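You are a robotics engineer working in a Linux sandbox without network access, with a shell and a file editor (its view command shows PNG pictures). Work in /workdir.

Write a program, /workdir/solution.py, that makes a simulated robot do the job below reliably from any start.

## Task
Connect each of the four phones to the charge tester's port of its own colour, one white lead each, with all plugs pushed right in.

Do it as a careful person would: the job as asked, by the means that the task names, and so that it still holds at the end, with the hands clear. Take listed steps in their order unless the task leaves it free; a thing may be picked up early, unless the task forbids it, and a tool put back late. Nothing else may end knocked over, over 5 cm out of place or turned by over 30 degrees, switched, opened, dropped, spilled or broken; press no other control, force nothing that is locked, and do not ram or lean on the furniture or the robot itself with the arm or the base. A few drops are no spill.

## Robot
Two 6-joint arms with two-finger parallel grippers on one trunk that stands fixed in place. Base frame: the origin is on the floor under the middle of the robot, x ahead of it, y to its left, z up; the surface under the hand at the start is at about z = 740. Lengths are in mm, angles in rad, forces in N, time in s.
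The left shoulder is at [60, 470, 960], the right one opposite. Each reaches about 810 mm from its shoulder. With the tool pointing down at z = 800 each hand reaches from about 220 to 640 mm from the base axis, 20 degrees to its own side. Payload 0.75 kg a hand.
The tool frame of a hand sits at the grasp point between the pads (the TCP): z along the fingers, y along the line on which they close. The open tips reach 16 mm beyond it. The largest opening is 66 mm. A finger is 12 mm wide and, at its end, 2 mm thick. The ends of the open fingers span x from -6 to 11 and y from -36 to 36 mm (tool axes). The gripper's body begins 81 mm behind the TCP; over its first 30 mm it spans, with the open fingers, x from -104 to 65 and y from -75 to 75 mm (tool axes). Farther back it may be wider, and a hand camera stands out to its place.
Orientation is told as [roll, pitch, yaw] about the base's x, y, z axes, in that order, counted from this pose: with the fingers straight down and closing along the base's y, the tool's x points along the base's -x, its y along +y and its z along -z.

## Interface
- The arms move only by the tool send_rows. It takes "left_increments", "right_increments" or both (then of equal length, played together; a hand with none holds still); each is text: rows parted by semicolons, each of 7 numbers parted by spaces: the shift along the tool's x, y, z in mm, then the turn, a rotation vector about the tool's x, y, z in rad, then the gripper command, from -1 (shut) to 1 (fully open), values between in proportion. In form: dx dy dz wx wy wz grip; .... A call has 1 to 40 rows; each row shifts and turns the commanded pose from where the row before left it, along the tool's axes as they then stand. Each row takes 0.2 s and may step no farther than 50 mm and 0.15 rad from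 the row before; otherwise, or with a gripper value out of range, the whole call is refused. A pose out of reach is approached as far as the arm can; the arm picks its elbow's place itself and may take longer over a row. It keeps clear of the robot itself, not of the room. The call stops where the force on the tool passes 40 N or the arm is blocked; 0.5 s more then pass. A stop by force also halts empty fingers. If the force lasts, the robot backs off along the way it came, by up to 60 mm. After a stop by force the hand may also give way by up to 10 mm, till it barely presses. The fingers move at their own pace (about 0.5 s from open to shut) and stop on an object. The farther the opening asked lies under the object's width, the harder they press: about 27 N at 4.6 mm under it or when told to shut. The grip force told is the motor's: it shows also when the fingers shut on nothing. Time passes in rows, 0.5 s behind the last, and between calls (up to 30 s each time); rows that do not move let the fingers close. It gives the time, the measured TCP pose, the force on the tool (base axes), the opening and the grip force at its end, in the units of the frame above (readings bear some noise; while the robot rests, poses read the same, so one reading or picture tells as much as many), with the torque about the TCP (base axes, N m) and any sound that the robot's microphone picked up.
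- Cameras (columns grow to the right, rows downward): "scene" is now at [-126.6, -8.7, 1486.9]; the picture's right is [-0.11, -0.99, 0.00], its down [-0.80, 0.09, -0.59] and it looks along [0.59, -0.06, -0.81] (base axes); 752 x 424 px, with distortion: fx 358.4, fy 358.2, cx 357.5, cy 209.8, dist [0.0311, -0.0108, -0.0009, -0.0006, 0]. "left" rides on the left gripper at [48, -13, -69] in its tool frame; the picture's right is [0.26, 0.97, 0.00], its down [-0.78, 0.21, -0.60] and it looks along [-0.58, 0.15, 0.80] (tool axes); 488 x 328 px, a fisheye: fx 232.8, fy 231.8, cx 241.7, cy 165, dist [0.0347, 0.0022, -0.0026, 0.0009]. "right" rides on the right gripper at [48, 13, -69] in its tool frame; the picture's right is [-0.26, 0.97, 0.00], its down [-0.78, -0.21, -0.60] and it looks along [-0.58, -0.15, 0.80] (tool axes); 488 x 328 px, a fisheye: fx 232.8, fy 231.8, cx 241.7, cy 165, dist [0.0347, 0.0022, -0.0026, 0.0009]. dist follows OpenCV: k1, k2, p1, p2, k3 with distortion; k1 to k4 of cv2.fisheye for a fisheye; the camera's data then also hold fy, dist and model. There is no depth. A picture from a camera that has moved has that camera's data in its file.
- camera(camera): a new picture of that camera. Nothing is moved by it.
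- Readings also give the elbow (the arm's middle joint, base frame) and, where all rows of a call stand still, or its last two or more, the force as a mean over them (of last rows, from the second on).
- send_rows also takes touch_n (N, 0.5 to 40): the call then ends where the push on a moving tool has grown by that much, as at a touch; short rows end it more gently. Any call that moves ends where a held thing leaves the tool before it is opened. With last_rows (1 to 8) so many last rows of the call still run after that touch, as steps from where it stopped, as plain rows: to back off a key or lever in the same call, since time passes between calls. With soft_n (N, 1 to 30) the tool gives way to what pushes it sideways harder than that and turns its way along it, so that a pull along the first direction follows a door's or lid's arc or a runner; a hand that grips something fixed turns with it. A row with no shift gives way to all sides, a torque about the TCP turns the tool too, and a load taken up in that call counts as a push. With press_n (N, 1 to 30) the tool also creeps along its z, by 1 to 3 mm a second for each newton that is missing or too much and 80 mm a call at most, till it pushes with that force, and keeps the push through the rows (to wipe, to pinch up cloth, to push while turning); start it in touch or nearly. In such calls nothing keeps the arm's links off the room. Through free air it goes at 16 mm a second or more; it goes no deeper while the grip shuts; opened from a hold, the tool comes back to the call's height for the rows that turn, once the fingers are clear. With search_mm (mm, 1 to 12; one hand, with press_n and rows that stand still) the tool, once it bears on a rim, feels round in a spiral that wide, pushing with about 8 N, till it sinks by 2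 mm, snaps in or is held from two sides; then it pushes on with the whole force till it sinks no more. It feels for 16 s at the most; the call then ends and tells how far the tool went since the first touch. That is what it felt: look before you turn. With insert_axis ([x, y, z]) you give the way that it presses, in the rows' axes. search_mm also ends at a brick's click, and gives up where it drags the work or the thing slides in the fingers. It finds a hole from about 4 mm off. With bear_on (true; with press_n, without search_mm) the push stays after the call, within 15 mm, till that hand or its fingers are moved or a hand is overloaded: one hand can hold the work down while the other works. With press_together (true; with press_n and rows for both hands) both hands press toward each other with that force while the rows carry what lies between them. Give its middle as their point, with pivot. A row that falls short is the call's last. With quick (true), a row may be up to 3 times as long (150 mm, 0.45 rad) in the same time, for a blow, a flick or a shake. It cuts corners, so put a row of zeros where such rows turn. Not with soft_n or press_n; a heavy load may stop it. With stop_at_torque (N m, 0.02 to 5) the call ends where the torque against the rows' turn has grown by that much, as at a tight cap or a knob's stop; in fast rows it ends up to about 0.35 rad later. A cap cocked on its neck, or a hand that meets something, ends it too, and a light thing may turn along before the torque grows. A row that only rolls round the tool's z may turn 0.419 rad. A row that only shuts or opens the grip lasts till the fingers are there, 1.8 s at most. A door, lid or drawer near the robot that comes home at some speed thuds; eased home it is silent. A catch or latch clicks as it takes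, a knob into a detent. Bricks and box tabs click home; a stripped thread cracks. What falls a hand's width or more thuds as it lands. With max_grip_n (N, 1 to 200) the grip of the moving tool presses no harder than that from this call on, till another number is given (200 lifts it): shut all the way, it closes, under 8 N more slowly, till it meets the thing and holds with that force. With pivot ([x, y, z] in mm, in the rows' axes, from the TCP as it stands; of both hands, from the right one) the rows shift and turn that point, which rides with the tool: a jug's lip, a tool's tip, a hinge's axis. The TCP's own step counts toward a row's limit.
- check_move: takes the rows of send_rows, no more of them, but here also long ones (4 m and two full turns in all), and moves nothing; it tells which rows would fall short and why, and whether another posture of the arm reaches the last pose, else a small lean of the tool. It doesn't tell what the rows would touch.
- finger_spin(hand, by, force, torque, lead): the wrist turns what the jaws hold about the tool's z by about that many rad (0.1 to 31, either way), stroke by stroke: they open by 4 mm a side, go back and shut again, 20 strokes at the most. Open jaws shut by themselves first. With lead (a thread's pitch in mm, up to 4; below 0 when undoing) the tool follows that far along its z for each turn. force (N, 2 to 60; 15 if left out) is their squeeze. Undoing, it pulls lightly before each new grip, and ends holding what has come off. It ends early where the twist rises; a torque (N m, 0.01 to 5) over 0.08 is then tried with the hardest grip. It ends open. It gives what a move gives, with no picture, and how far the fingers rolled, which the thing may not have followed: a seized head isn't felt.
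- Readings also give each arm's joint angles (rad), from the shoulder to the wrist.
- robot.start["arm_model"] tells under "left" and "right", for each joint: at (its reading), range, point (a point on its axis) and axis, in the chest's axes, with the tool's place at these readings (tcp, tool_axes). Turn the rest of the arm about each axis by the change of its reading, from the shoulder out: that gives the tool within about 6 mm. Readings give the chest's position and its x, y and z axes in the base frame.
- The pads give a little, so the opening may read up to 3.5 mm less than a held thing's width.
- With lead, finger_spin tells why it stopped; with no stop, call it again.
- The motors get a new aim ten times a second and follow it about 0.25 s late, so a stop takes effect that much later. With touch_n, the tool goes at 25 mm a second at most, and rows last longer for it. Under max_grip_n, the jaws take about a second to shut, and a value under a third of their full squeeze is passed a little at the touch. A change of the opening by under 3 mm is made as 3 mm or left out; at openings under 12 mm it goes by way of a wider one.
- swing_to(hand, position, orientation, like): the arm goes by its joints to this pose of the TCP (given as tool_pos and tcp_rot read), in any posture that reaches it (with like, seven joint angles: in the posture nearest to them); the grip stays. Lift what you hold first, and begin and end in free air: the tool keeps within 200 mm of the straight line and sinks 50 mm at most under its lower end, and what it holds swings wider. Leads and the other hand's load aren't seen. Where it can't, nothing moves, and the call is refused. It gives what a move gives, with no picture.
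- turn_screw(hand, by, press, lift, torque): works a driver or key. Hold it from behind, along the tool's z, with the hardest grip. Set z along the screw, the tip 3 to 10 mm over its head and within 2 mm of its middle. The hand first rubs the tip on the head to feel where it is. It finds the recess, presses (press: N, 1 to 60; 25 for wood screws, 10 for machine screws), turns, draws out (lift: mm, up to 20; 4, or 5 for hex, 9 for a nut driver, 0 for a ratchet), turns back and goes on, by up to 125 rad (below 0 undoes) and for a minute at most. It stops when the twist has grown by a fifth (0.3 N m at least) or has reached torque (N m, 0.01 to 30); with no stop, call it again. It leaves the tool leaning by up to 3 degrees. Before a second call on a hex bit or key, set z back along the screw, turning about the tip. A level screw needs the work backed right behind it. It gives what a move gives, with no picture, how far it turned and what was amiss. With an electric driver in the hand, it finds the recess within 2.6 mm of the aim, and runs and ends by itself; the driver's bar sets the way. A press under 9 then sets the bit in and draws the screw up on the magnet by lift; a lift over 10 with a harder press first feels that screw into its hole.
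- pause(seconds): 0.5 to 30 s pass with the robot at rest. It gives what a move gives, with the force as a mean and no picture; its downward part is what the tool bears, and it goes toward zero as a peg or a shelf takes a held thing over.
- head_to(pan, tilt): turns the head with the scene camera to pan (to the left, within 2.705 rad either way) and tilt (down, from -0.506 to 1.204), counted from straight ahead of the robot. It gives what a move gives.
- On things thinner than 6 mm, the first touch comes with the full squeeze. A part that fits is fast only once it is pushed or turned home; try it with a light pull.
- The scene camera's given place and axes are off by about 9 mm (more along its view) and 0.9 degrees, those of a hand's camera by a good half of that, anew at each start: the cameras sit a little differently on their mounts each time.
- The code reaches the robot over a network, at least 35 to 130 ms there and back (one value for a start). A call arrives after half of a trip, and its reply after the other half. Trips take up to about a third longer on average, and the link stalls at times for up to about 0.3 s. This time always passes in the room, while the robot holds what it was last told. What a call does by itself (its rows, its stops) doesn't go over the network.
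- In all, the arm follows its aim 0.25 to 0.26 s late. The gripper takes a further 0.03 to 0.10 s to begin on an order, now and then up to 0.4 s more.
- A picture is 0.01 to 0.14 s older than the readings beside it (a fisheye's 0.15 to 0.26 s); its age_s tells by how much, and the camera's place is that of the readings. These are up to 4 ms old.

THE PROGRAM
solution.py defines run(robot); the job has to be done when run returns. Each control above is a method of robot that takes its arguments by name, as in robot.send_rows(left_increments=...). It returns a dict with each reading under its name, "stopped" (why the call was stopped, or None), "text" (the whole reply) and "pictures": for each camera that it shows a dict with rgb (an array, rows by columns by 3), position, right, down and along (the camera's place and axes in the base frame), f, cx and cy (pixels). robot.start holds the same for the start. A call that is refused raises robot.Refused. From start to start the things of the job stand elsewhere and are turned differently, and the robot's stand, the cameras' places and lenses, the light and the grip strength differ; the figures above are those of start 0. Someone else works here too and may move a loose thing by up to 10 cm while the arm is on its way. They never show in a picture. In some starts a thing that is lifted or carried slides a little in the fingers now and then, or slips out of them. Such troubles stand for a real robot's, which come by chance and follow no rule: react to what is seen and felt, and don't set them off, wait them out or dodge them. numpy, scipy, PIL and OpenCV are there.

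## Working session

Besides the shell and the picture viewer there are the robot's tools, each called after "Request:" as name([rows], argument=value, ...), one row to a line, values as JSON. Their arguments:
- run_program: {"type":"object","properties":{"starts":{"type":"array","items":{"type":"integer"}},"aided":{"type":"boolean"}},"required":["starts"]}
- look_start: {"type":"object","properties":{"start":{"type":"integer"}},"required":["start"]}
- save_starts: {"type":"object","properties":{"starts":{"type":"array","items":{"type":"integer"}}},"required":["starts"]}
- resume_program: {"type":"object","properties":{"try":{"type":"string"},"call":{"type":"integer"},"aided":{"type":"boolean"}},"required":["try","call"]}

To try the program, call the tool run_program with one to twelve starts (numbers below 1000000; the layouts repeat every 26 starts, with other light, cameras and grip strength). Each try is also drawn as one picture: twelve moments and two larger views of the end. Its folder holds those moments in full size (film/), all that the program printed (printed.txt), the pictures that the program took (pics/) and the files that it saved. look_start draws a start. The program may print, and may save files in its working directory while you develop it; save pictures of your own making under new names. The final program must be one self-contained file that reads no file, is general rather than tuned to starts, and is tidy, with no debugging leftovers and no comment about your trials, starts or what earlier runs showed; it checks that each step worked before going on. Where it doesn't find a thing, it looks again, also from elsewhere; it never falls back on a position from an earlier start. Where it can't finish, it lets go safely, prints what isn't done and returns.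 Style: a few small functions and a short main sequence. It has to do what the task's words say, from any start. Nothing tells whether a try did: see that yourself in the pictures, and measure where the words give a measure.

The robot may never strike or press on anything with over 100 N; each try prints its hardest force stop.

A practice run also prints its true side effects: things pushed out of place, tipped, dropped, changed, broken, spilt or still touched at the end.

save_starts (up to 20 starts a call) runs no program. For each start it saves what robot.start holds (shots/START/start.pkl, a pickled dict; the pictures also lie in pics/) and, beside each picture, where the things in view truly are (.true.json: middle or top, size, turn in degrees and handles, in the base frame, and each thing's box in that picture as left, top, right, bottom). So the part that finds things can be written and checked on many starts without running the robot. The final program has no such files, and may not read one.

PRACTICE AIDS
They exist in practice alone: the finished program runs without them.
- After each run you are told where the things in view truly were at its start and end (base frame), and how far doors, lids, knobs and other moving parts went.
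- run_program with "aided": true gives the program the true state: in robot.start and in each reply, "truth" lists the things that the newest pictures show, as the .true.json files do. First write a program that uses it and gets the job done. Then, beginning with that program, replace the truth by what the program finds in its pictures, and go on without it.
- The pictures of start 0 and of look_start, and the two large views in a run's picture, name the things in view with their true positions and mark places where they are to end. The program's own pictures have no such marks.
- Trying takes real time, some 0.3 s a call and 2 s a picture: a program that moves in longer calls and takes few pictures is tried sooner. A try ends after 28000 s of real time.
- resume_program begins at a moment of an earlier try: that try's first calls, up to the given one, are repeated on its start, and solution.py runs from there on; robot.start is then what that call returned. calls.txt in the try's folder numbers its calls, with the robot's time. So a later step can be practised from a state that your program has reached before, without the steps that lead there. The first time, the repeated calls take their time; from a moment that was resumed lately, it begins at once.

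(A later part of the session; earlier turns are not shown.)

```bash
cd /workdir; cat runs/013_start*/dbg.txt | grep -E "^ENTER|^SEAT|FAILED|^grip|^TRUE" | sed -E 's/ +/ /g; s/(\.[0-9])[0-9]/\1/g; s/^TRUE (left|right) (large|small)/T/; s/ENTER//' | awk '/^grip/{printf "\n"} {printf "%s ",$0} /False$/{printf "\n     "}' | cut -c1-220
```

```text
grip right 0.4 0.2 T [ 0.2 0.6 -0.0] 0.1 pitch 0.2 90 [767.0, 776.0]  large [-2.6 -0.3 -0.5] [-0.2 1.2 0.3 ] [ 4.6 0.9 -0.0] 28 [-17.8 -9.1 2. ] False 
     T [-0.2 0.0 -0.0] -0.2 pitch -0.5 90 [767.0, 776.0]  large [-1.9 -0.2 0.1] [0.7 0.2 0.3] [ 4.6 0.9 -0.3] 28 [-12.6 -3.3 2.6] False 
     T [ 0.2 0.1 -0.1] 0.0 pitch -0.5 90 [768.0, 777.0]  large [-2.5 1.2 0.0] [0.8 1.0 0.2] [ 1.6 1.6 -0.7 ] 28 [-18.7 -7. 7. ] False 
     T [0.7 0.5 0.1] 0.1 pitch -0.3 90 [767.0, 777.0]  large [-2.1 -0.1 -1.0] [ 0.3 0.1 -0.3] [ 5.4 1.2 -0.7] 28 [-22.7 -13.5 2.5] False 
     FAILED 
grip left 0.6 0.1 T [-0.6 0.4 0.3] -0.2 pitch -0.1 88 [764.0, 773.0]  small [-1.2 -0.5 0.0] [-0.5 -0.9 0.6] [ 2.8 -0.9 0.5] 28 [-18.6 8.4 2.9] False 
     T [-0.2 0.2 -0.4] -0.1 pitch -0.7 87 [764.0, 773.0]  small [-1.3 0.4 0.3] [ 0.1 -0.8 0.8 ] [ 1.7 -1.1 0.5] 28 [-24.4 11.5 8.3] False 
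     T [ 0.4 0.6 -0.3] -0.1 pitch 0.4 88 [764.0, 774.0]  small [-1.4 -0.5 0.3] [ 0.8 -1.1 0.3] [ 2.0 -1.3 0.2] 28 [-22.1 7.3 8.1] False 
     T [ 0.5 0.3 -0.2 ] -0.6 pitch -0.0 89 [764.0, 773.0]  small [-1.0 -0.9 0.0] [ 0.3 -0.5 0.0] [ 4.0 -0.2 -0.0] 28 [-23.2 13.4 6.3] False 
     FAILED 
grip right 0.6 0.1 T [-0.0 0.4 0.7] 0.1 pitch 0.4 92 [766.0, 777.0]  large [-2.1 -0.7 -0.7] [0.4 0.5 0.2] [2.6 0.8 0.1] 28 [-15.9 -8. 2.4] False 
     T [0.6 0.3 0.5] 1.1 pitch -0.2 92 [765.0, 776.0]  large [-0.9 0.3 0.4] [ 0.5 1.2 -0.4 ] [ 3.2 0.9 -0.4] 28 [-17.2 -11.4 2. ] False 
     T [0.2 0.2 0.7 ] 0.0 pitch -0.1 93 [765.0, 777.0]  large [-1.5 0.3 1.4] [-0.2 -1.1 -1.7] [ 3.0 1.2 -0.8] 28 [-18.5 -9.9 3.8] False 
     T [0.5 0. 0.4] 1.0 pitch 0.1 93 [765.0, 776.0]  large [-2.0 -0.5 0.4] [ 0.2 0.7 -0.3] [ 4.7 1.3 -0.7] 28 [-24.1 -17. 4.2] False 
     FAILED 
grip right 0.2 0.2 T [0.6 0.3 0.8] 0.1 pitch -0.2 90 [764.0, 773.0]  small [-2. 0.1 -0.7] [ 0.3 1.5 -0.1] [ 3.5 1.5 -0.5] 28 [-20.6 -7.2 1.5] False 
     T [ 0.0 0.8 -0.1] 0.2 pitch -1.1 91 [763.0, 772.0]  small [-1.4 0.3 -0.2] [-0.0 -0.3 -0.0] [ 7.9 1.2 -0.0] 28 [-18.4 -6.8 2.7] True SEAT [ 0.5 0.9 -0.0] True 
grip left 0.5 0.1 FAILED 
grip right 0.2 0.2 T [-0.2 0.5 0.6] -0.2 pitch -1.5 94 [765.0, 777.0]  large [-2.4 0.9 -0.2] [-0.2 0.3 -0.3] [ 8.8 0.5 -0.0] 28 [-18.1 -6.9 2.7] True SEAT [-0.1 0.4 -0.0] True 
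grip right 0.2 0.2 T [-0.5 0.3 0.4] 0.2 pitch -0.3 91 [766.0, 776.0]  large [-1.6 0.7 -0.2] [-0.0 0.1 0.0] [9.0 0.5 0.1] 28 [-20.8 -7.5 1.9] True SEAT [0.2 0.4 0.0] True 
grip right 0.2 0.2 T [-0.0 0.6 0.4 ] 0.1 pitch -0.8 88 [766.0, 775.0]  small [-1.9 -1.1 -0.2] [ 0.0 -0.1 -0.0] [ 7.6 0.4 -0.0] 24 [-23.1 -3.7 4.4] True SEAT [0.5 0.5 0.4] True 
grip right 0.2 0.2 T [0.1 0.0 1.1] -0.2 pitch -0.3 94 [763.0, 774.0]  small [-1.3 0.1 -0.9] [-0.6 0.0 -0.6] [ 3.8 0.8 -0.8] 28 [-24.5 -10.5 2.5] False 
     T [ 1.2 -0.8 0.1] -0.2 pitch -0.3 94 [765.0, 776.0]  small [-1.3 -0.3 -1.2] [ 0.2 -0.0 -2.3] [ 2.7 0.9 -2.0] 28 [-27.4 -12.6 4.5] False 
     T [ 1.2 -0.4 -1.2] -0.1 pitch -0.7 95 [763.0, 775.0]  small [-2.3 -0.0 -0.0] [ 1.3 -0.2 -0.1] [ 2.6 1.1 -1.9] 28 [-24.7 -12.5 2.9] False 
     T [ 1.5 -0.2 -1.4] -0.1 pitch -0.0 93 [765.0, 775.0]  small [-1.3 -0.5 -0.4] [ 0.8 -1.0 -1.0] [ 3.1 0.9 -2.8] 28 [-23.6 -10.7 4.5] False 
     FAILED 
grip left 0.5 0.1 T [ 0.2 0.7 -0.2] 0.0 pitch -1.1 92 [766.0, 777.0]  large [-1.6 1.4 -0.4] [ 0.0 0.1 -0.3 ] [ 8.7 -0.4 -0.1] 28 [-15.9 7.8 0. ] True SEAT [ 0.5 -0.2 -0.5] True 
grip left 0.2 0.2 T [-0.4 -0.3 0.8] 0.8 pitch -0.4 91 [762.0, 772.0]  small [-1.9 0.1 -0.0] [ 0.2 -0.7 0.2] [ 1.3 -1.8 -0.0] 28 [-24.8 9.7 4.5] False 
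     T [-0.0 0.2 0.5] 0.2 pitch 0.1 95 [762.0, 774.0]  small [-2.1 -0.0 0.8 ] [-0.1 -0.0 -1.2] [ 7.3 -0.6 -0.9] 28 [-21.5 8.9 1.6] True SEAT [ 0.5 -0.5 -0.2] True 
grip left 0.6 0.1 T [ 1.6 0.5 -0.6] 0.2 pitch -0.4 91 [767.0, 777.0]  large [-1.5 0.4 -0.1] [ 1.3 0.7 -0.4] [ 5.5 -0.3 -0.7] 28 [-17. 12.5 1.4] False 
     T [ 1.5 -0.0 -0.9] 0.0 pitch -0.5 90 [767.0, 777.0]  large [-1.9 -0.3 0.3 ] [ 0.3 -0.4 0.0] [ 6.3 -0.2 -0.7] 28 [-15.3 9.4 2.2] False 
     T [ 1.9 0.8 -1.4] 0.9 pitch -0.1 90 [769.0, 778.0]  large [-1.1 0.2 -1.0] [ 0.4 -0.8 0.6] [ 2.4 -3.5 1.4] 28 [-17.4 6.5 3.1] False 
     T [ 2.0 0.0 -1.2 ] -0.1 pitch -0.2 89 [768.0, 778.0]  large [-1.1 -0.0 -0.1] [ 0.8 -0.1 0.5] [ 6.7 -0.1 -0.4] 28 [-23.8 19.9 3.9] False 
     FAILED 
grip left 0.2 0.2 T [-0.2 0.1 0.2 ] -0.1 pitch -0.2 91 [765.0, 774.0]  small [-1.9 -0.6 -0.6] [-0.2 -0.2 -0.5] [ 1.6 -1.8 -0.9] 28 [-18.1 4.5 6. ] False 
     T [0.7 0.0 0.2] -1.0 pitch 0.2 94 [764.0, 775.0]  small [-1.5 -0.0 0.5 ] [ 0.1 -0.1 -0.9] [ 3.3 -0.9 -1.1] 28 [-20. 9.8 1.6] False 
     T [ 0.1 0.7 -0.3] -0.1 pitch -0.7 95 [763.0, 774.0]  small [-1.7 0.3 -0.3 ] [ 0.5 -1.0 -0.7] [ 3.8 -0.5 -1.9] 28 [-17.8 6.7 2.7] False 
     T [0.4 0.4 0.0] -1.2 pitch -0.4 95 [763.0, 774.0]  small [-0.7 0.0 -0.2] [ 1.1 -0.0 0.5] [ 3.4 -0.8 -1.4] 28 [-17.9 8.7 2.6] False 
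     FAILED 
grip right 0.2 0.2 T [-0.1 -0.1 0.5] -0.0 pitch -0.7 92 [766.0, 776.0]  large [-0.8 0.0 0.4] [0.3 1.1 0.3] [5.7 0.5 0.0] 28 [-24. -15.7 3.7] False 
     T [ 0.1 0.0 -0.3 ] 0.0 pitch 0.2 97 [765.0, 779.0]  large [-1.1 0.1 0.6] [0.2 0.5 0.7] [ 0.7 1.6 -0.2] 28 [-19.4 -7.3 4.2] False 
     T [0.1 0.3 0.1] 0.4 pitch -3.1 95 [766.0, 778.0]  large [-1.2 -0.3 0.1] [ 0.4 0.3 -0.4] [ 9.8 0.6 -0.4] 28 [-19. -10.1 -0.3] True SEAT [ 0.1 0.7 -0.2] True 
grip right 0.1 0.2 T [0.8 0.3 0.4] -0.1 pitch -0.3 89 [764.0, 773.0]  small [-2.4 -0.6 0.1] [ 0.7 -0.0 0.2] [ 8.0 0.4 -0.5 ] 24 [-21.4 -3.8 3.5] True SEAT [ 0.7 0.5 -0.1] True 
grip right 0.2 0.2 T [ 0.4 -0.1 -0.3] 0.0 pitch -0.1 90 [768.0, 777.0]  large [-1.4 0.3 -0.9] [ 0.8 0.9 -0.2] [9.5 0.6 0.2] 28 [-14.4 -6.9 -0.9] True SEAT [ 0.4 0.4 -0.2] True 
grip left 0.1 0.2 T [-0.5 0.8 -2.1] -0.1 pitch -0.3 92 [765.0, 774.0]  small [-1.2 0.3 0.5 ] [ 0.7 -0.7 -0.7] [ 3.8 -1.3 -1.5] 28 [-25.9 8.2 5.7] False 
     T [ 4.4 -0.2 -0.7] 0.1 pitch -0.5 88 [765.0, 775.0]  small [-2.2 0.5 -0.2] [ 2.2 -0.7 -0.8] [11.9 -0.6 0.5] 28 [-21.4 6.4 1.9] True SEAT [ 3.1 -0.1 -0.4] True 
grip left 0.2 0.2 T [ 0.3 0.5 -0.4] 0.7 pitch -1.3 92 [768.0, 778.0]  large [-1.6 -0.6 -0.9 ] [-0.0 -0.0 -0.2] [ 9.9 -0.2 -0.2] 28 [-13. 5.4 -1.3] True SEAT [ 0.4 -0.3 -0.2] True 
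grip right 0.4 0.2 T [ 0.1 -0.4 0.3 ] -0.0 pitch -0.7 91 [767.0, 777.0]  large [-1.5 0.7 0.6] [ 1. 0.4 -0.0] [ 5.4 0.1 -0.0] 28 [-21.1 -14.5 4.3] False 
     T [ 0.9 -0.2 -0.3] 0.0 pitch -0.1 89 [766.0, 776.0]  large [-2.0 -0.1 0.0] [ 0.9 0.7 -0.2] [ 5.0 0.0 -0.4] 28 [-12.6 -6.5 0.8] False 
     T [ 1.8 -0.6 -0.7] 0.0 pitch 0.1 89 [767.0, 777.0]  large [-2.3 0. -0.0] [ 0.7 -0.2 -0.5 ] [ 7.1 -0.4 -0.6] 28 [-23.3 -16.7 3.4] False 
     T [ 1.9 -0.0 -1.4 ] 0.1 pitch -0.0 89 [769.0, 779.0]  large [-2.2 -0.8 -0.4 ] [ 1.6 0.0 -0.0] [ 7.2 -0.3 -0.7 ] 28 [-20.2 -12.2 2.4] False 
     FAILED 
grip right 0.2 0.2 T [1.3 0.1 0.2] 0.3 pitch 0.2 89 [764.0, 773.0]  small [-1.5 -0.2 -0.2] [ 1.2 0.8 -0.3] [8.5 1.0 0.2] 28 [-18.1 -7.1 1.6] True SEAT [ 0.8 1.1 -0.0] True 
```

```bash
cd /workdir && ls && cat core.py
```

```text
aided1.py
core.py
crop.py
dbg.py
dims.pkl
fx.py
geo.py
kin.py
lib0.py
mont.py
percep.py
pics
pics0.pkl
runs
shots
solution.py
start0
t1.py
t10.py
t11.py
t12.py
t13.py
t14.py
t15.py
t16.py
t17.py
t2.py
t3.py
t4.py
t5.py
t6.py
t7.py
t8.py
t9.py
task.py
v
zoom.py
import cv2
import numpy as np
from numpy.linalg import inv, norm
from scipy.optimize import linear_sum_assignment
from scipy.spatial.transform import Rotation

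X, Y, Z = np.eye(3)
DOWN = np.diag([-1.0, 1.0, -1.0])
TABLE = 740
STIFFNESS = np.array([600, 600, 600, 120, 120, 60]) * 1e3


# ---------------------------------------------------------------- geometry

def frame(place=(0, 0, 0), axes=np.eye(3)):
    pose = np.eye(4)
    pose[:3, :3], pose[:3, 3] = axes, place
    return pose


def twist(v):
    return frame(v[:3], cv2.Rodrigues(np.array(v[3:6], float))[0])


def untwist(pose):
    return np.r_[pose[:3, 3], Rotation.from_matrix(pose[:3, :3]).as_rotvec()]


def level(place, yaw=0.0):
    return twist([*place, 0, 0, yaw])


def heading(pose):
    return np.arctan2(pose[1, 0], pose[0, 0])


def carry(pose, points):
    return np.asarray(points) @ pose[:3, :3].T + pose[:3, 3]


def gap(pose, goal):
    """Shift and turn, in the outer axes, that lead from pose to goal."""
    return np.r_[goal[:3, 3] - pose[:3, 3], Rotation.from_matrix(goal[:3, :3] @ pose[:3, :3].T).as_rotvec()]


def leaning(place, yaw, tilt):
    """Hand pose with the middle of the fingertips at place, leaning back by tilt."""
    return level(place, yaw) @ twist([0, 0, 0, 0, -tilt, 0]) @ frame(axes=DOWN) @ frame(-PAD)


# ---------------------------------------------------------------- pictures

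class View:
    """One picture with its lens; pose is the camera's place in the frame of the work."""

    def __init__(self, shot):
        self.shot = shot
        self.rgb = shot['rgb'].astype(np.float32)
        self.fisheye = shot['model'] == 'fisheye'
        axes = np.column_stack([shot['right'], shot['down'], shot['along']])
        self.pose = frame(shot['position'], Rotation.from_matrix(axes).as_matrix())

    def project(self, p):
        s, k = self.shot, self.shot['dist']
        if self.fisheye:
            r = np.hypot(p[..., 0], p[..., 1]) + 1e-9
            t = np.arctan2(r, p[..., 2])
            scale = t * np.polyval([*k[::-1], 1], t * t) / r
            x, y = p[..., 0] * scale, p[..., 1] * scale
        else:
            a, b = p[..., 0] / p[..., 2], p[..., 1] / p[..., 2]
            r = a * a + b * b
            scale = np.polyval([k[4], k[1], k[0], 1], r)
            x = a * scale + 2 * k[2] * a * b + k[3] * (r + 2 * a * a)
            y = b * scale + 2 * k[3] * a * b + k[2] * (r + 2 * b * b)
        return np.stack([x * s['f'] + s['cx'], y * s['fy'] + s['cy']], -1)

    def inside(self, uv):
        h, w = self.rgb.shape[:2]
        return (uv > 3).all(-1) & (uv[..., 0] < w - 4) & (uv[..., 1] < h - 4)


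def sample(image, uv):
    flat = uv.reshape(-1, 2).astype(np.float32)
    rows = np.resize(flat, (len(flat) // 1000 + 1, 1000, 2))
    out = cv2.remap(image, rows, None, cv2.INTER_LINEAR, borderMode=cv2.BORDER_REPLICATE)
    return out.reshape(-1, *image.shape[2:])[:len(flat)].reshape(uv.shape[:-1] + image.shape[2:])


# ---------------------------------------------------------------- outlines of the things
# An outline is an array of edge points. Each row holds the place, the edge's direction, the way
# inward, the side from which it shows, the change of colour inward and how exact that must be.

SHADE = dict(red=(200, 50, 45), green=(40, 150, 70), blue=(35, 80, 190), yellow=(210, 185, 50),
             front=(170, 180, 178), top=(235, 238, 235), dark=(40, 42, 46), mat=(75, 155, 160),
             display=(105, 120, 105), light=(110, 170, 170), white=(175, 130, 135), steel=(135, 125, 130))
PAD = np.array([4.3, 0.0, 16.0])


def edge(a, b, count, inner, outer, inward, facing, strict=0.7):
    a, b = np.array(a, float), np.array(b, float)
    change = np.subtract(SHADE[inner], SHADE[outer])
    rest = np.r_[(b - a) / norm(b - a), inward, facing, change / norm(change), strict]
    return np.c_[a + np.outer((np.arange(count) + 0.5) / count, b - a), np.tile(rest, (count, 1))]


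def panel(mid, u, v, size, corner, counts, inner, outer):
    hu, hv, facing = size[0] / 2, size[1] / 2, np.cross(v, u)
    edges = []
    for s in (-1, 1):
        a, b = mid + s * hv * v, mid + s * hu * u
        edges += [edge(a - (hu - corner) * u, a + (hu - corner) * u, counts[0], inner, outer, -s * v, facing),
                  edge(b - (hv - corner) * v, b + (hv - corner) * v, counts[1], inner, outer, -s * u, facing)]
    return edges


TESTER_PORTS = dict(red=69, yellow=23, green=-23, blue=-69)
CRADLE_SLOTS = (245, 153, -153, -245)


def bench_outline(phones):
    """Tester, phones and cradles; the origin is on the table under the middle of the tester's front."""
    edges = [edge([109, -90, 62.1], [109, 90, 62.1], 20, 'top', 'mat', -X, Z)]
    for colour, y in TESTER_PORTS.items():
        edges += panel(np.array([0, y, 32.1]), Y, Z, (37.3, 27.2), 4, (10, 5), colour, 'front')
        edges += panel(np.array([0, y, 32]), Y, Z, (13, 5.3), 1, (6, 3), 'dark', colour)
        edges += panel(np.array([15.3, y, 62.1]), Y, X, (36.9, 21.5), 3, (8, 5), colour, 'top')
        edges += panel(np.array([52.7, y, 62.1]), Y, X, (36.6, 30), 3, (8, 5), 'display', 'top')
    for colour, y in phones.items():
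        edges += panel(np.array([68, y, 36]), Y, X, (60.6, 128.6), 8, (14, 16), 'dark', colour)
        edges += panel(np.array([0, y, 29]), Y, Z, (9.3, 4.2), 1, (5, 2), 'dark', colour)
        edges += [edge([0, y - 13, 22], [0, y + 13, 22], 6, colour, 'dark', Z, -X)]
        edges += [edge([12, y + s * 34, 36], [124, y + s * 34, 36], 16, colour, 'dark', -s * Y, -s * Y) for s in (-1, 1)]
    edges += [edge([-5.4, y - 85, 0], [-5.4, y + 85, 0], 30, 'dark', 'mat', Z, -X) for y in (-199, 199)]
    return np.vstack(edges)


def finger_outline(width):
    edges = []
    for s in (-1, 1):
        rear, front = np.array([9.1, s * width / 2, 16]), np.array([-0.6, s * width / 2, 16])
        up_front, up_rear = np.array([-0.349, s * 0.096, -1]), np.array([0.208, s * 0.419, -1])
        outer = rear + s * 2.24 * Y
        edges += [edge(front + 2 * up_front, front + 48 * up_front, 24, 'dark', 'light', X + s * Y, -Z),
                  edge(rear - 1.5 * X, front + 1.5 * X, 6, 'dark', 'light', s * Y - Z, -Z),
                  edge(outer + 2 * up_rear, outer + 30 * up_rear, 16, 'dark', 'light', -X, -Z)]
    return np.vstack(edges)


def finger_mask(view, mount, width):
    """Pixels that the fingers may cover."""
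    mask = np.zeros(view.rgb.shape[:2], np.uint8)
    corners = np.array([[9.1, 0, 16], [-0.6, 0, 16], [9.1, 2.2, 16], [-0.6, 2.2, 16], [-25, 6.7, -54], [-25, 40, -54],
                        [20, 5, -36], [21, 30, -36], [20, 6.7, -62], [22, 42, -52], [10, 46, -75], [-30, 6.7, -80]])
    pairs = np.linspace(corners[:, None], corners[None], 6).reshape(-1, 3)
    for s in (-1, 1):
        uv = view.project(carry(inv(mount), (pairs + Y * width / 2) * [1, s, 1]))
        cv2.fillConvexPoly(mask, cv2.convexHull(uv.round().astype(np.int32)), 1)
    return cv2.dilate(mask, np.ones((3, 3), np.uint8))


PLUGS = dict(large=dict(body=(24, 16, 9), shell=(9, 12.4, 4.6)), small=dict(body=(24, 12, 8), shell=(7, 8.5, 3.4)))


def plug_outline(kind, eye):
    """Outline of a plug as seen from eye; the origin is where the shell leaves the body."""
    radius, size, edges = 1.8, np.array(PLUGS[kind]['body']), []
    half, axes = size / 2 - radius, np.eye(3)
    for a, count in enumerate((10, 8, 3)):
        i, j = (a + 1) % 3, (a + 2) % 3
        for si, sj in ((1, 1), (1, -1), (-1, 1), (-1, -1)):
            core = si * half[i] * axes[i] + sj * half[j] * axes[j] - X * size[0] / 2
            sight = (eye - core) * (1 - axes[a])
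            rise, sight = radius / norm(sight), sight / norm(sight)
            for s in (-1, 1):
                n = sight * rise + s * np.cross(axes[a], sight) * np.sqrt(1 - rise ** 2)
                if min(n[i] * si, n[j] * sj) >= 0:
                    mid, span = core + radius * n, 0.9 * half[a] * axes[a]
                    edges.append(edge(mid - span, mid + span, count, 'white', 'mat', -n, sight, 0))
    length, width, height = PLUGS[kind]['shell']
    tip = np.array([length - 0.6, 0, height / 2 - 0.3])
    edges.append(edge(tip - 0.3 * width * Y, tip + 0.3 * width * Y, 5, 'steel', 'mat', -X, Z, 0.5))
    return np.vstack(edges)


# ---------------------------------------------------------------- fitting outlines to pictures

def lay(view, pose, outline, mask=None):
    """Pixels and inward normals of the edge points that show, for a thing at pose in the camera's frame."""
    points, axes = carry(pose, outline[:, :3]), pose[:3, :3].T
    uv = view.project(points)
    along = view.project(points + 0.1 * outline[:, 3:6] @ axes) - uv
    inward = view.project(points + 0.1 * outline[:, 6:9] @ axes) - uv
    normal = along[:, ::-1] * [-1, 1] / (norm(along, axis=1, keepdims=True) + 1e-12)
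    normal *= np.sign((normal * inward).sum(1, keepdims=True))
    shows = (outline[:, 9:12] @ axes * points).sum(1) < -0.12 * norm(points, axis=1)
    shows &= view.inside(uv) & (points[:, 2] > 15)
    if mask is not None:
        shows &= sample(mask, uv) == 0
    return outline[shows], uv[shows], normal[shows]


def contrast(change, outline):
    along = (change * outline[..., 12:15]).sum(-1)
    return along * (along > outline[..., 15] * norm(change, axis=-1))


def seek_edges(view, outline, uv, normal, reach):
    """Offset along each normal to the edge of the expected colours, and whether there is one."""
    steps = np.arange(-reach - 1, reach + 1.01, 0.5)
    profile = sample(view.rgb, uv[:, None] + steps[:, None] * normal[:, None])
    slope, steps = (profile[:, 4:] - profile[:, :-4]) / 2, steps[2:-2]
    strength, plain = contrast(slope, outline[:, None]), (slope * outline[:, None, 12:15]).sum(-1)
    best = np.argmax(strength * np.exp(-0.5 * (steps / reach) ** 2), 1).clip(1, len(steps) - 2)
    left, mid, right = (plain[np.arange(len(best)), best + k] for k in (-1, 0, 1))
    offset = steps[best] + 0.5 * np.clip(0.5 * (left - right) / np.minimum(left - 2 * mid + right, -1e-6), -1, 1)
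    return offset, (strength[np.arange(len(best)), best] > 5) & (abs(offset) < reach - 0.6)


def best_guess(view, guesses, outline, mask=None, blur=1.5):
    """The one among many nearby poses under which the outline meets the most contrast."""
    outline, _, normal = lay(view, guesses[len(guesses) // 2], outline, mask)
    uv = view.project(np.einsum('gij,nj->gni', guesses[:, :3, :3], outline[:, :3]) + guesses[:, None, :3, 3])
    image = cv2.GaussianBlur(view.rgb, (0, 0), blur)
    change = sample(image, uv + blur * normal) - sample(image, uv - blur * normal)
    return guesses[np.minimum(contrast(change, outline), 40).sum(1).argmax()]


def grid(*spans):
    """All twists within +-span in each part; a span is (extent, step)."""
    axes = [np.arange(-round(extent / step), round(extent / step) + 1) * step for extent, step in spans]
    v = np.stack(np.meshgrid(*axes, indexing='ij'), -1).reshape(-1, 6)
    poses = np.tile(np.eye(4), (len(v), 1, 1))
    poses[:, :3, 3], poses[:, :3, :3] = v[:, :3], Rotation.from_rotvec(v[:, 3:]).as_matrix()
    return poses


def fit(view, outline, prior, spread, first=None, mask=None, reaches=(4, 3, 2, 2)):
    """Pose of a thing in the camera's frame, near prior with the covariance spread (in the thing's axes).

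    Gives the pose, its covariance, the share of the edge points in view that fit, and their number.
    """
    pose, weight = prior if first is None else first, inv(spread)
    for reach in reaches:
        edges, uv, normal = lay(view, pose, outline, mask)
        if len(edges) < 8:
            return prior, spread, 0.0, 0
        offset, found = seek_edges(view, edges, uv, normal, reach)
        target = (uv * normal).sum(1) + offset
        for _ in range(4):
            def across(p):
                return (view.project(carry(p, edges[:, :3])) * normal).sum(1)
            now = across(pose)
            slope = np.stack([across(pose @ nudge) - now for nudge in NUDGES], 1) / 1e-5
            miss = target - now
            trust = found / (1 + (4 * miss / reach) ** 2) ** 2 / (reach / 3) ** 2
            hessian = slope.T @ (slope * trust[:, None]) + weight
            pose = pose @ twist(np.linalg.solve(hessian, slope.T @ (trust * miss) - weight @ untwist(inv(prior) @ pose)))
    good = found & (abs(miss) < 0.7)
    return pose, inv(hessian), good.mean(), good.sum()


NUDGES = [twist(1e-5 * v) for v in np.eye(6)]
STILL = (0, 1)


def likeness(rgb, colour):
    """How strongly pixels show the hue of a colour, whatever their brightness."""
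    hue = np.subtract(SHADE[colour], np.mean(SHADE[colour]))
    tint = (rgb - rgb.mean(-1, keepdims=True)) / (rgb.mean(-1, keepdims=True) + 20)
    along = tint @ hue / norm(hue)
    return np.minimum(along, 0.6) - 1.5 * np.sqrt(np.maximum((tint ** 2).sum(-1) - along ** 2, 0))


def find_bench(view):
    """Pose of the tester in the base frame and the slot of each phone, from the scene camera; None if unseen."""
    poses = grid((200, 5), (320, 5), STILL, STILL, STILL, (0.48, 0.08))
    poses[:, :3, 3] += [520, 0, TABLE]
    score = 0
    for colour, y in TESTER_PORTS.items():
        spots = np.array([[15, y - 10, 62, 1], [15, y + 10, 62, 1], [0, y - 12, 32, 1], [0, y + 12, 32, 1]])
        uv = view.project(carry(inv(view.pose), (poses @ spots.T)[:, :3].transpose(0, 2, 1)))
        score = score + likeness(sample(view.rgb, uv), colour).mean(1)
    seen = inv(view.pose) @ poses[score.argmax()]
    spread = np.diag([10, 10, 4, 0.01, 0.01, 0.1]) ** 2
    seen, _, share, _ = fit(view, bench_outline({}), seen, spread)
    rims = np.array([[(x, y + side, 36) for x in range(15, 125, 5) for side in (-32, 32)] for y in CRADLE_SLOTS])
    rgb = sample(view.rgb, view.project(carry(seen, rims)))
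    votes = np.array([np.percentile(likeness(rgb, colour), 70, axis=1) for colour in TESTER_PORTS])
    slots = linear_sum_assignment(-votes)[1]
    phones = {colour: CRADLE_SLOTS[slot] for colour, slot in zip(TESTER_PORTS, slots)}
    seen, _, share, count = fit(view, bench_outline(phones), seen, spread, reaches=(2, 2))
    debug('bench', round(score.max(), 2), round(share, 2), count, votes[range(4), slots], phones, untwist(view.pose @ seen))
    return (view.pose @ seen, phones) if share > 0.45 and votes[range(4), slots].min() > 0 else None


# ---------------------------------------------------------------- the arms

class Arm:
    """One arm with its camera. A Kalman filter learns from each picture how the readings differ from the truth.

    Its state is the bench's place and yaw (4), the joints' offsets (6) and what remains at the hand (6).
    """

    def __init__(self, robot, side):
        self.robot, self.side, self.sign = robot, side, 1 if side == 'left' else -1
        model, real = robot.start['arm_model'][side], [0, 1, 3, 4, 5, 6]
        chest = np.array(robot.start['chest position'])
        self.zero, self.limits = np.array(model['at'])[real], np.array(model['range'])[real]
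        self.points, axes = np.array(model['point'])[real] + chest, np.array(model['axis'])[real]
        self.axes = axes / norm(axes, axis=1, keepdims=True)
        self.home = frame(model['tcp'] + chest, Rotation.from_matrix(np.transpose(model['tool_axes'])).as_matrix())
        self.grip = 1.0
        self.read(robot.start)
        self.command = self.reading
        self.mount = inv(self.reading) @ View(robot.start['pictures'][side]).pose
        self.state, self.bench = np.zeros(16), None
        self.spread = np.diag(np.r_[15, 15, 5, 0.03, 0.015, 0.015, 0.015, 0.06, 0.03, 0.1, 2, 2, 2, [0.01] * 3] ** 2)
        self.seen_at = self.q

    def read(self, reply):
        self.reply = reply
        turn = Rotation.from_euler('xyz', reply[self.side + '_tcp_rot']).as_matrix()
        self.reading = frame(reply[self.side + '_tool_pos'], turn @ DOWN)
        self.q = np.delete(reply[self.side + '_joint angles'], 2)
        self.q = self.solve(self.reading)
        self.width, self.force = reply[self.side + '_width'], np.array(reply[self.side + '_force'])

    def forward(self, q):
        """Tool pose at the joint angles q, and its Jacobian."""
        pose, axes, points = np.eye(4), [], []
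        for axis, point, angle in zip(self.axes, self.points, q - self.zero):
            axes.append(pose[:3, :3] @ axis)
            points.append(carry(pose, point))
            turn = cv2.Rodrigues(axis * angle)[0]
            pose = pose @ frame(point - turn @ point, turn)
        pose = pose @ self.home
        return pose, np.vstack([np.cross(axes, pose[:3, 3] - points).T, np.transpose(axes)])

    def solve(self, goal):
        q = self.q
        for _ in range(40):
            pose, jacobian = self.forward(q)
            step = np.linalg.lstsq(jacobian, gap(pose, goal), rcond=None)[0]
            q = np.clip(q + step * min(1, 0.25 / (abs(step).max() + 1e-12)), *self.limits.T)
            if abs(step).max() < 1e-6:
                break
        return q

    def hand(self, state=None):
        """True pose of the hand in the bench's frame."""
        s = self.state if state is None else state
        return inv(level(s[:3], s[3])) @ self.forward(self.q + s[4:10])[0] @ twist(s[10:])

    def joints_for(self, hand):
        s = self.state
        return self.solve(level(s[:3], s[3]) @ hand @ inv(twist(s[10:]))) - s[4:10]

    def ease(self, hand):
        """How far the arm is from limits and singular postures at a pose; 0 if it can't reach it."""
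        q = self.joints_for(hand) + self.state[4:10]
        pose, jacobian = self.forward(q)
        if norm(gap(inv(level(self.state[:3], self.state[3])) @ pose @ twist(self.state[10:]), hand)) > 0.01:
            return 0.0
        return min(np.linalg.svd(jacobian / np.repeat([300, 1], 3)[:, None])[1][-1], abs(self.limits.T - q).min())

    def send(self, goals, hold=0, step=25.0, turn=0.1, **options):
        """Leads the commanded pose through the goals on straight lines."""
        poses = [self.command]
        for goal in goals:
            start, way = poses[-1], gap(poses[-1], goal)
            count = int(max(norm(way[:3]) / step, norm(way[3:]) / turn)) + 1
            poses += [frame(start[:3, 3] + t * way[:3], twist(t * way)[:3, :3] @ start[:3, :3])
                      for t in np.arange(1, count + 1) / count]
        poses += [poses[-1]] * hold
        for first in range(0, len(poses) - 1, 40):
            part = poses[first:first + 41]
            rows = [[*untwist(inv(a) @ b), self.grip] for a, b in zip(part, part[1:])]
            text = '; '.join(' '.join(f'{v:.6f}' for v in row) for row in rows)
            self.read(self.robot.send_rows(**{self.side + '_increments': text}, **options))
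            self.command = part[-1]
            if self.reply['stopped']:
                self.command = self.reading
                return False
        return True

    def move(self, *hands, **options):
        return self.send([self.forward(self.joints_for(hand))[0] for hand in hands], **options)

    def steer(self, hand, point=PAD, step=4.0, hold=0):
        """Corrects the command by what is missing to the pose; gives what a point of the hand then still misses.

        The shoulder sticks far more than the other joints, so it only ever moves on and down, never back.
        """
        need = self.joints_for(hand) - self.q
        aim = self.solve(self.command)
        if need[1] < 0:
            jacobian = self.forward(self.q)[1] * np.repeat([1, 20], 3)[:, None]
            need = np.insert(np.linalg.lstsq(np.delete(jacobian, 1, 1), jacobian @ need, rcond=None)[0], 1, 0)
        self.send([self.forward(aim + need)[0]], step=step, hold=hold)
        miss = gap(self.hand() @ frame(point), hand @ frame(point))
        debug('steer', miss[:3], np.degrees(miss[3:]), ((self.solve(self.command) - self.q) * 1e3).round(), (need * 1e3).round(), self.force)
        return miss[:3]

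    def settle(self, hand, within, point=PAD, tries=5):
        for _ in range(tries):
            if norm(gap(self.hand() @ frame(point), hand @ frame(point))[:3]) > within:
                self.steer(hand, point)

    def open(self, width):
        self.grip = width / 33 - 1
        self.send([], hold=3)

    def park(self):
        rest = leaning([340, self.sign * 330, TABLE + 190], 0, 0)
        if norm(self.command - rest) > 1:
            self.grip = 1.0
            self.send([frame(Z * max(rest[2, 3] - self.command[2, 3], 0)) @ self.command, rest], step=45, turn=0.14)

    def picture(self):
        self.seen = self.robot.camera(camera=self.side)
        return View(self.seen['pictures'][self.side])

    def calibrate(self, view):
        """Finds the camera's true seat on the hand from the outline of the fingers."""
        fingers, nominal = finger_outline(self.width), inv(self.mount)
        first = best_guess(view, grid((9, 0.75), (9, 0.75), (21, 1.5), STILL, STILL, STILL) @ nominal, fingers)
        pose, _, share, _ = fit(view, fingers, nominal, np.diag([6, 6, 6, 0.005, 0.005, 0.005]) ** 2, first)
        self.mount = inv(pose)
        return share

    def look(self, search=0.0, hidden=None):
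        """Takes a picture and updates the filter from the bench's outline in it."""
        view = self.picture()
        moved = min(norm(self.q - self.seen_at), 0.5)
        self.spread[10:, 10:] += np.diag(np.repeat([0.15 + moved, 0.0005 + 0.004 * moved], 3) ** 2)
        self.seen_at = self.q
        before = self.hand()
        slope = np.stack([untwist(self.hand(self.state + 1e-6 * v) @ inv(before)) for v in np.eye(16)], 1) / -1e-6
        spread = slope @ self.spread @ slope.T
        prior, mask = inv(before @ self.mount), finger_mask(view, self.mount, self.width)
        first = prior
        if search:
            turns = grid(STILL, STILL, STILL, (search, 0.01), (search, 0.01), (search, 0.035))
            first = best_guess(view, turns @ prior, self.bench[::4], mask, 2.0)
        pose, after, share, count = fit(view, self.bench, prior, spread, first, mask, (8, 6, 4, 3, 2, 2) if search else (3, 2, 2))
        debug(self.side, 'look', round(share, 2), count, gap(before @ frame(PAD), inv(self.mount @ pose) @ frame(PAD)) * [1, 1, 1, 57, 57, 57])
        view.good = share > 0.45 and count > 25
        if view.good:
            gain = self.spread @ slope.T @ inv(spread)
            self.spread -= gain @ (spread - after) @ gain.T
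            self.state = self.state + gain @ untwist(inv(prior) @ pose)
            self.state[10:] = untwist(twist(self.state[10:]) @ inv(self.hand()) @ inv(self.mount @ pose))
        view.pose, view.mask = self.hand() @ self.mount, mask
        return view
```

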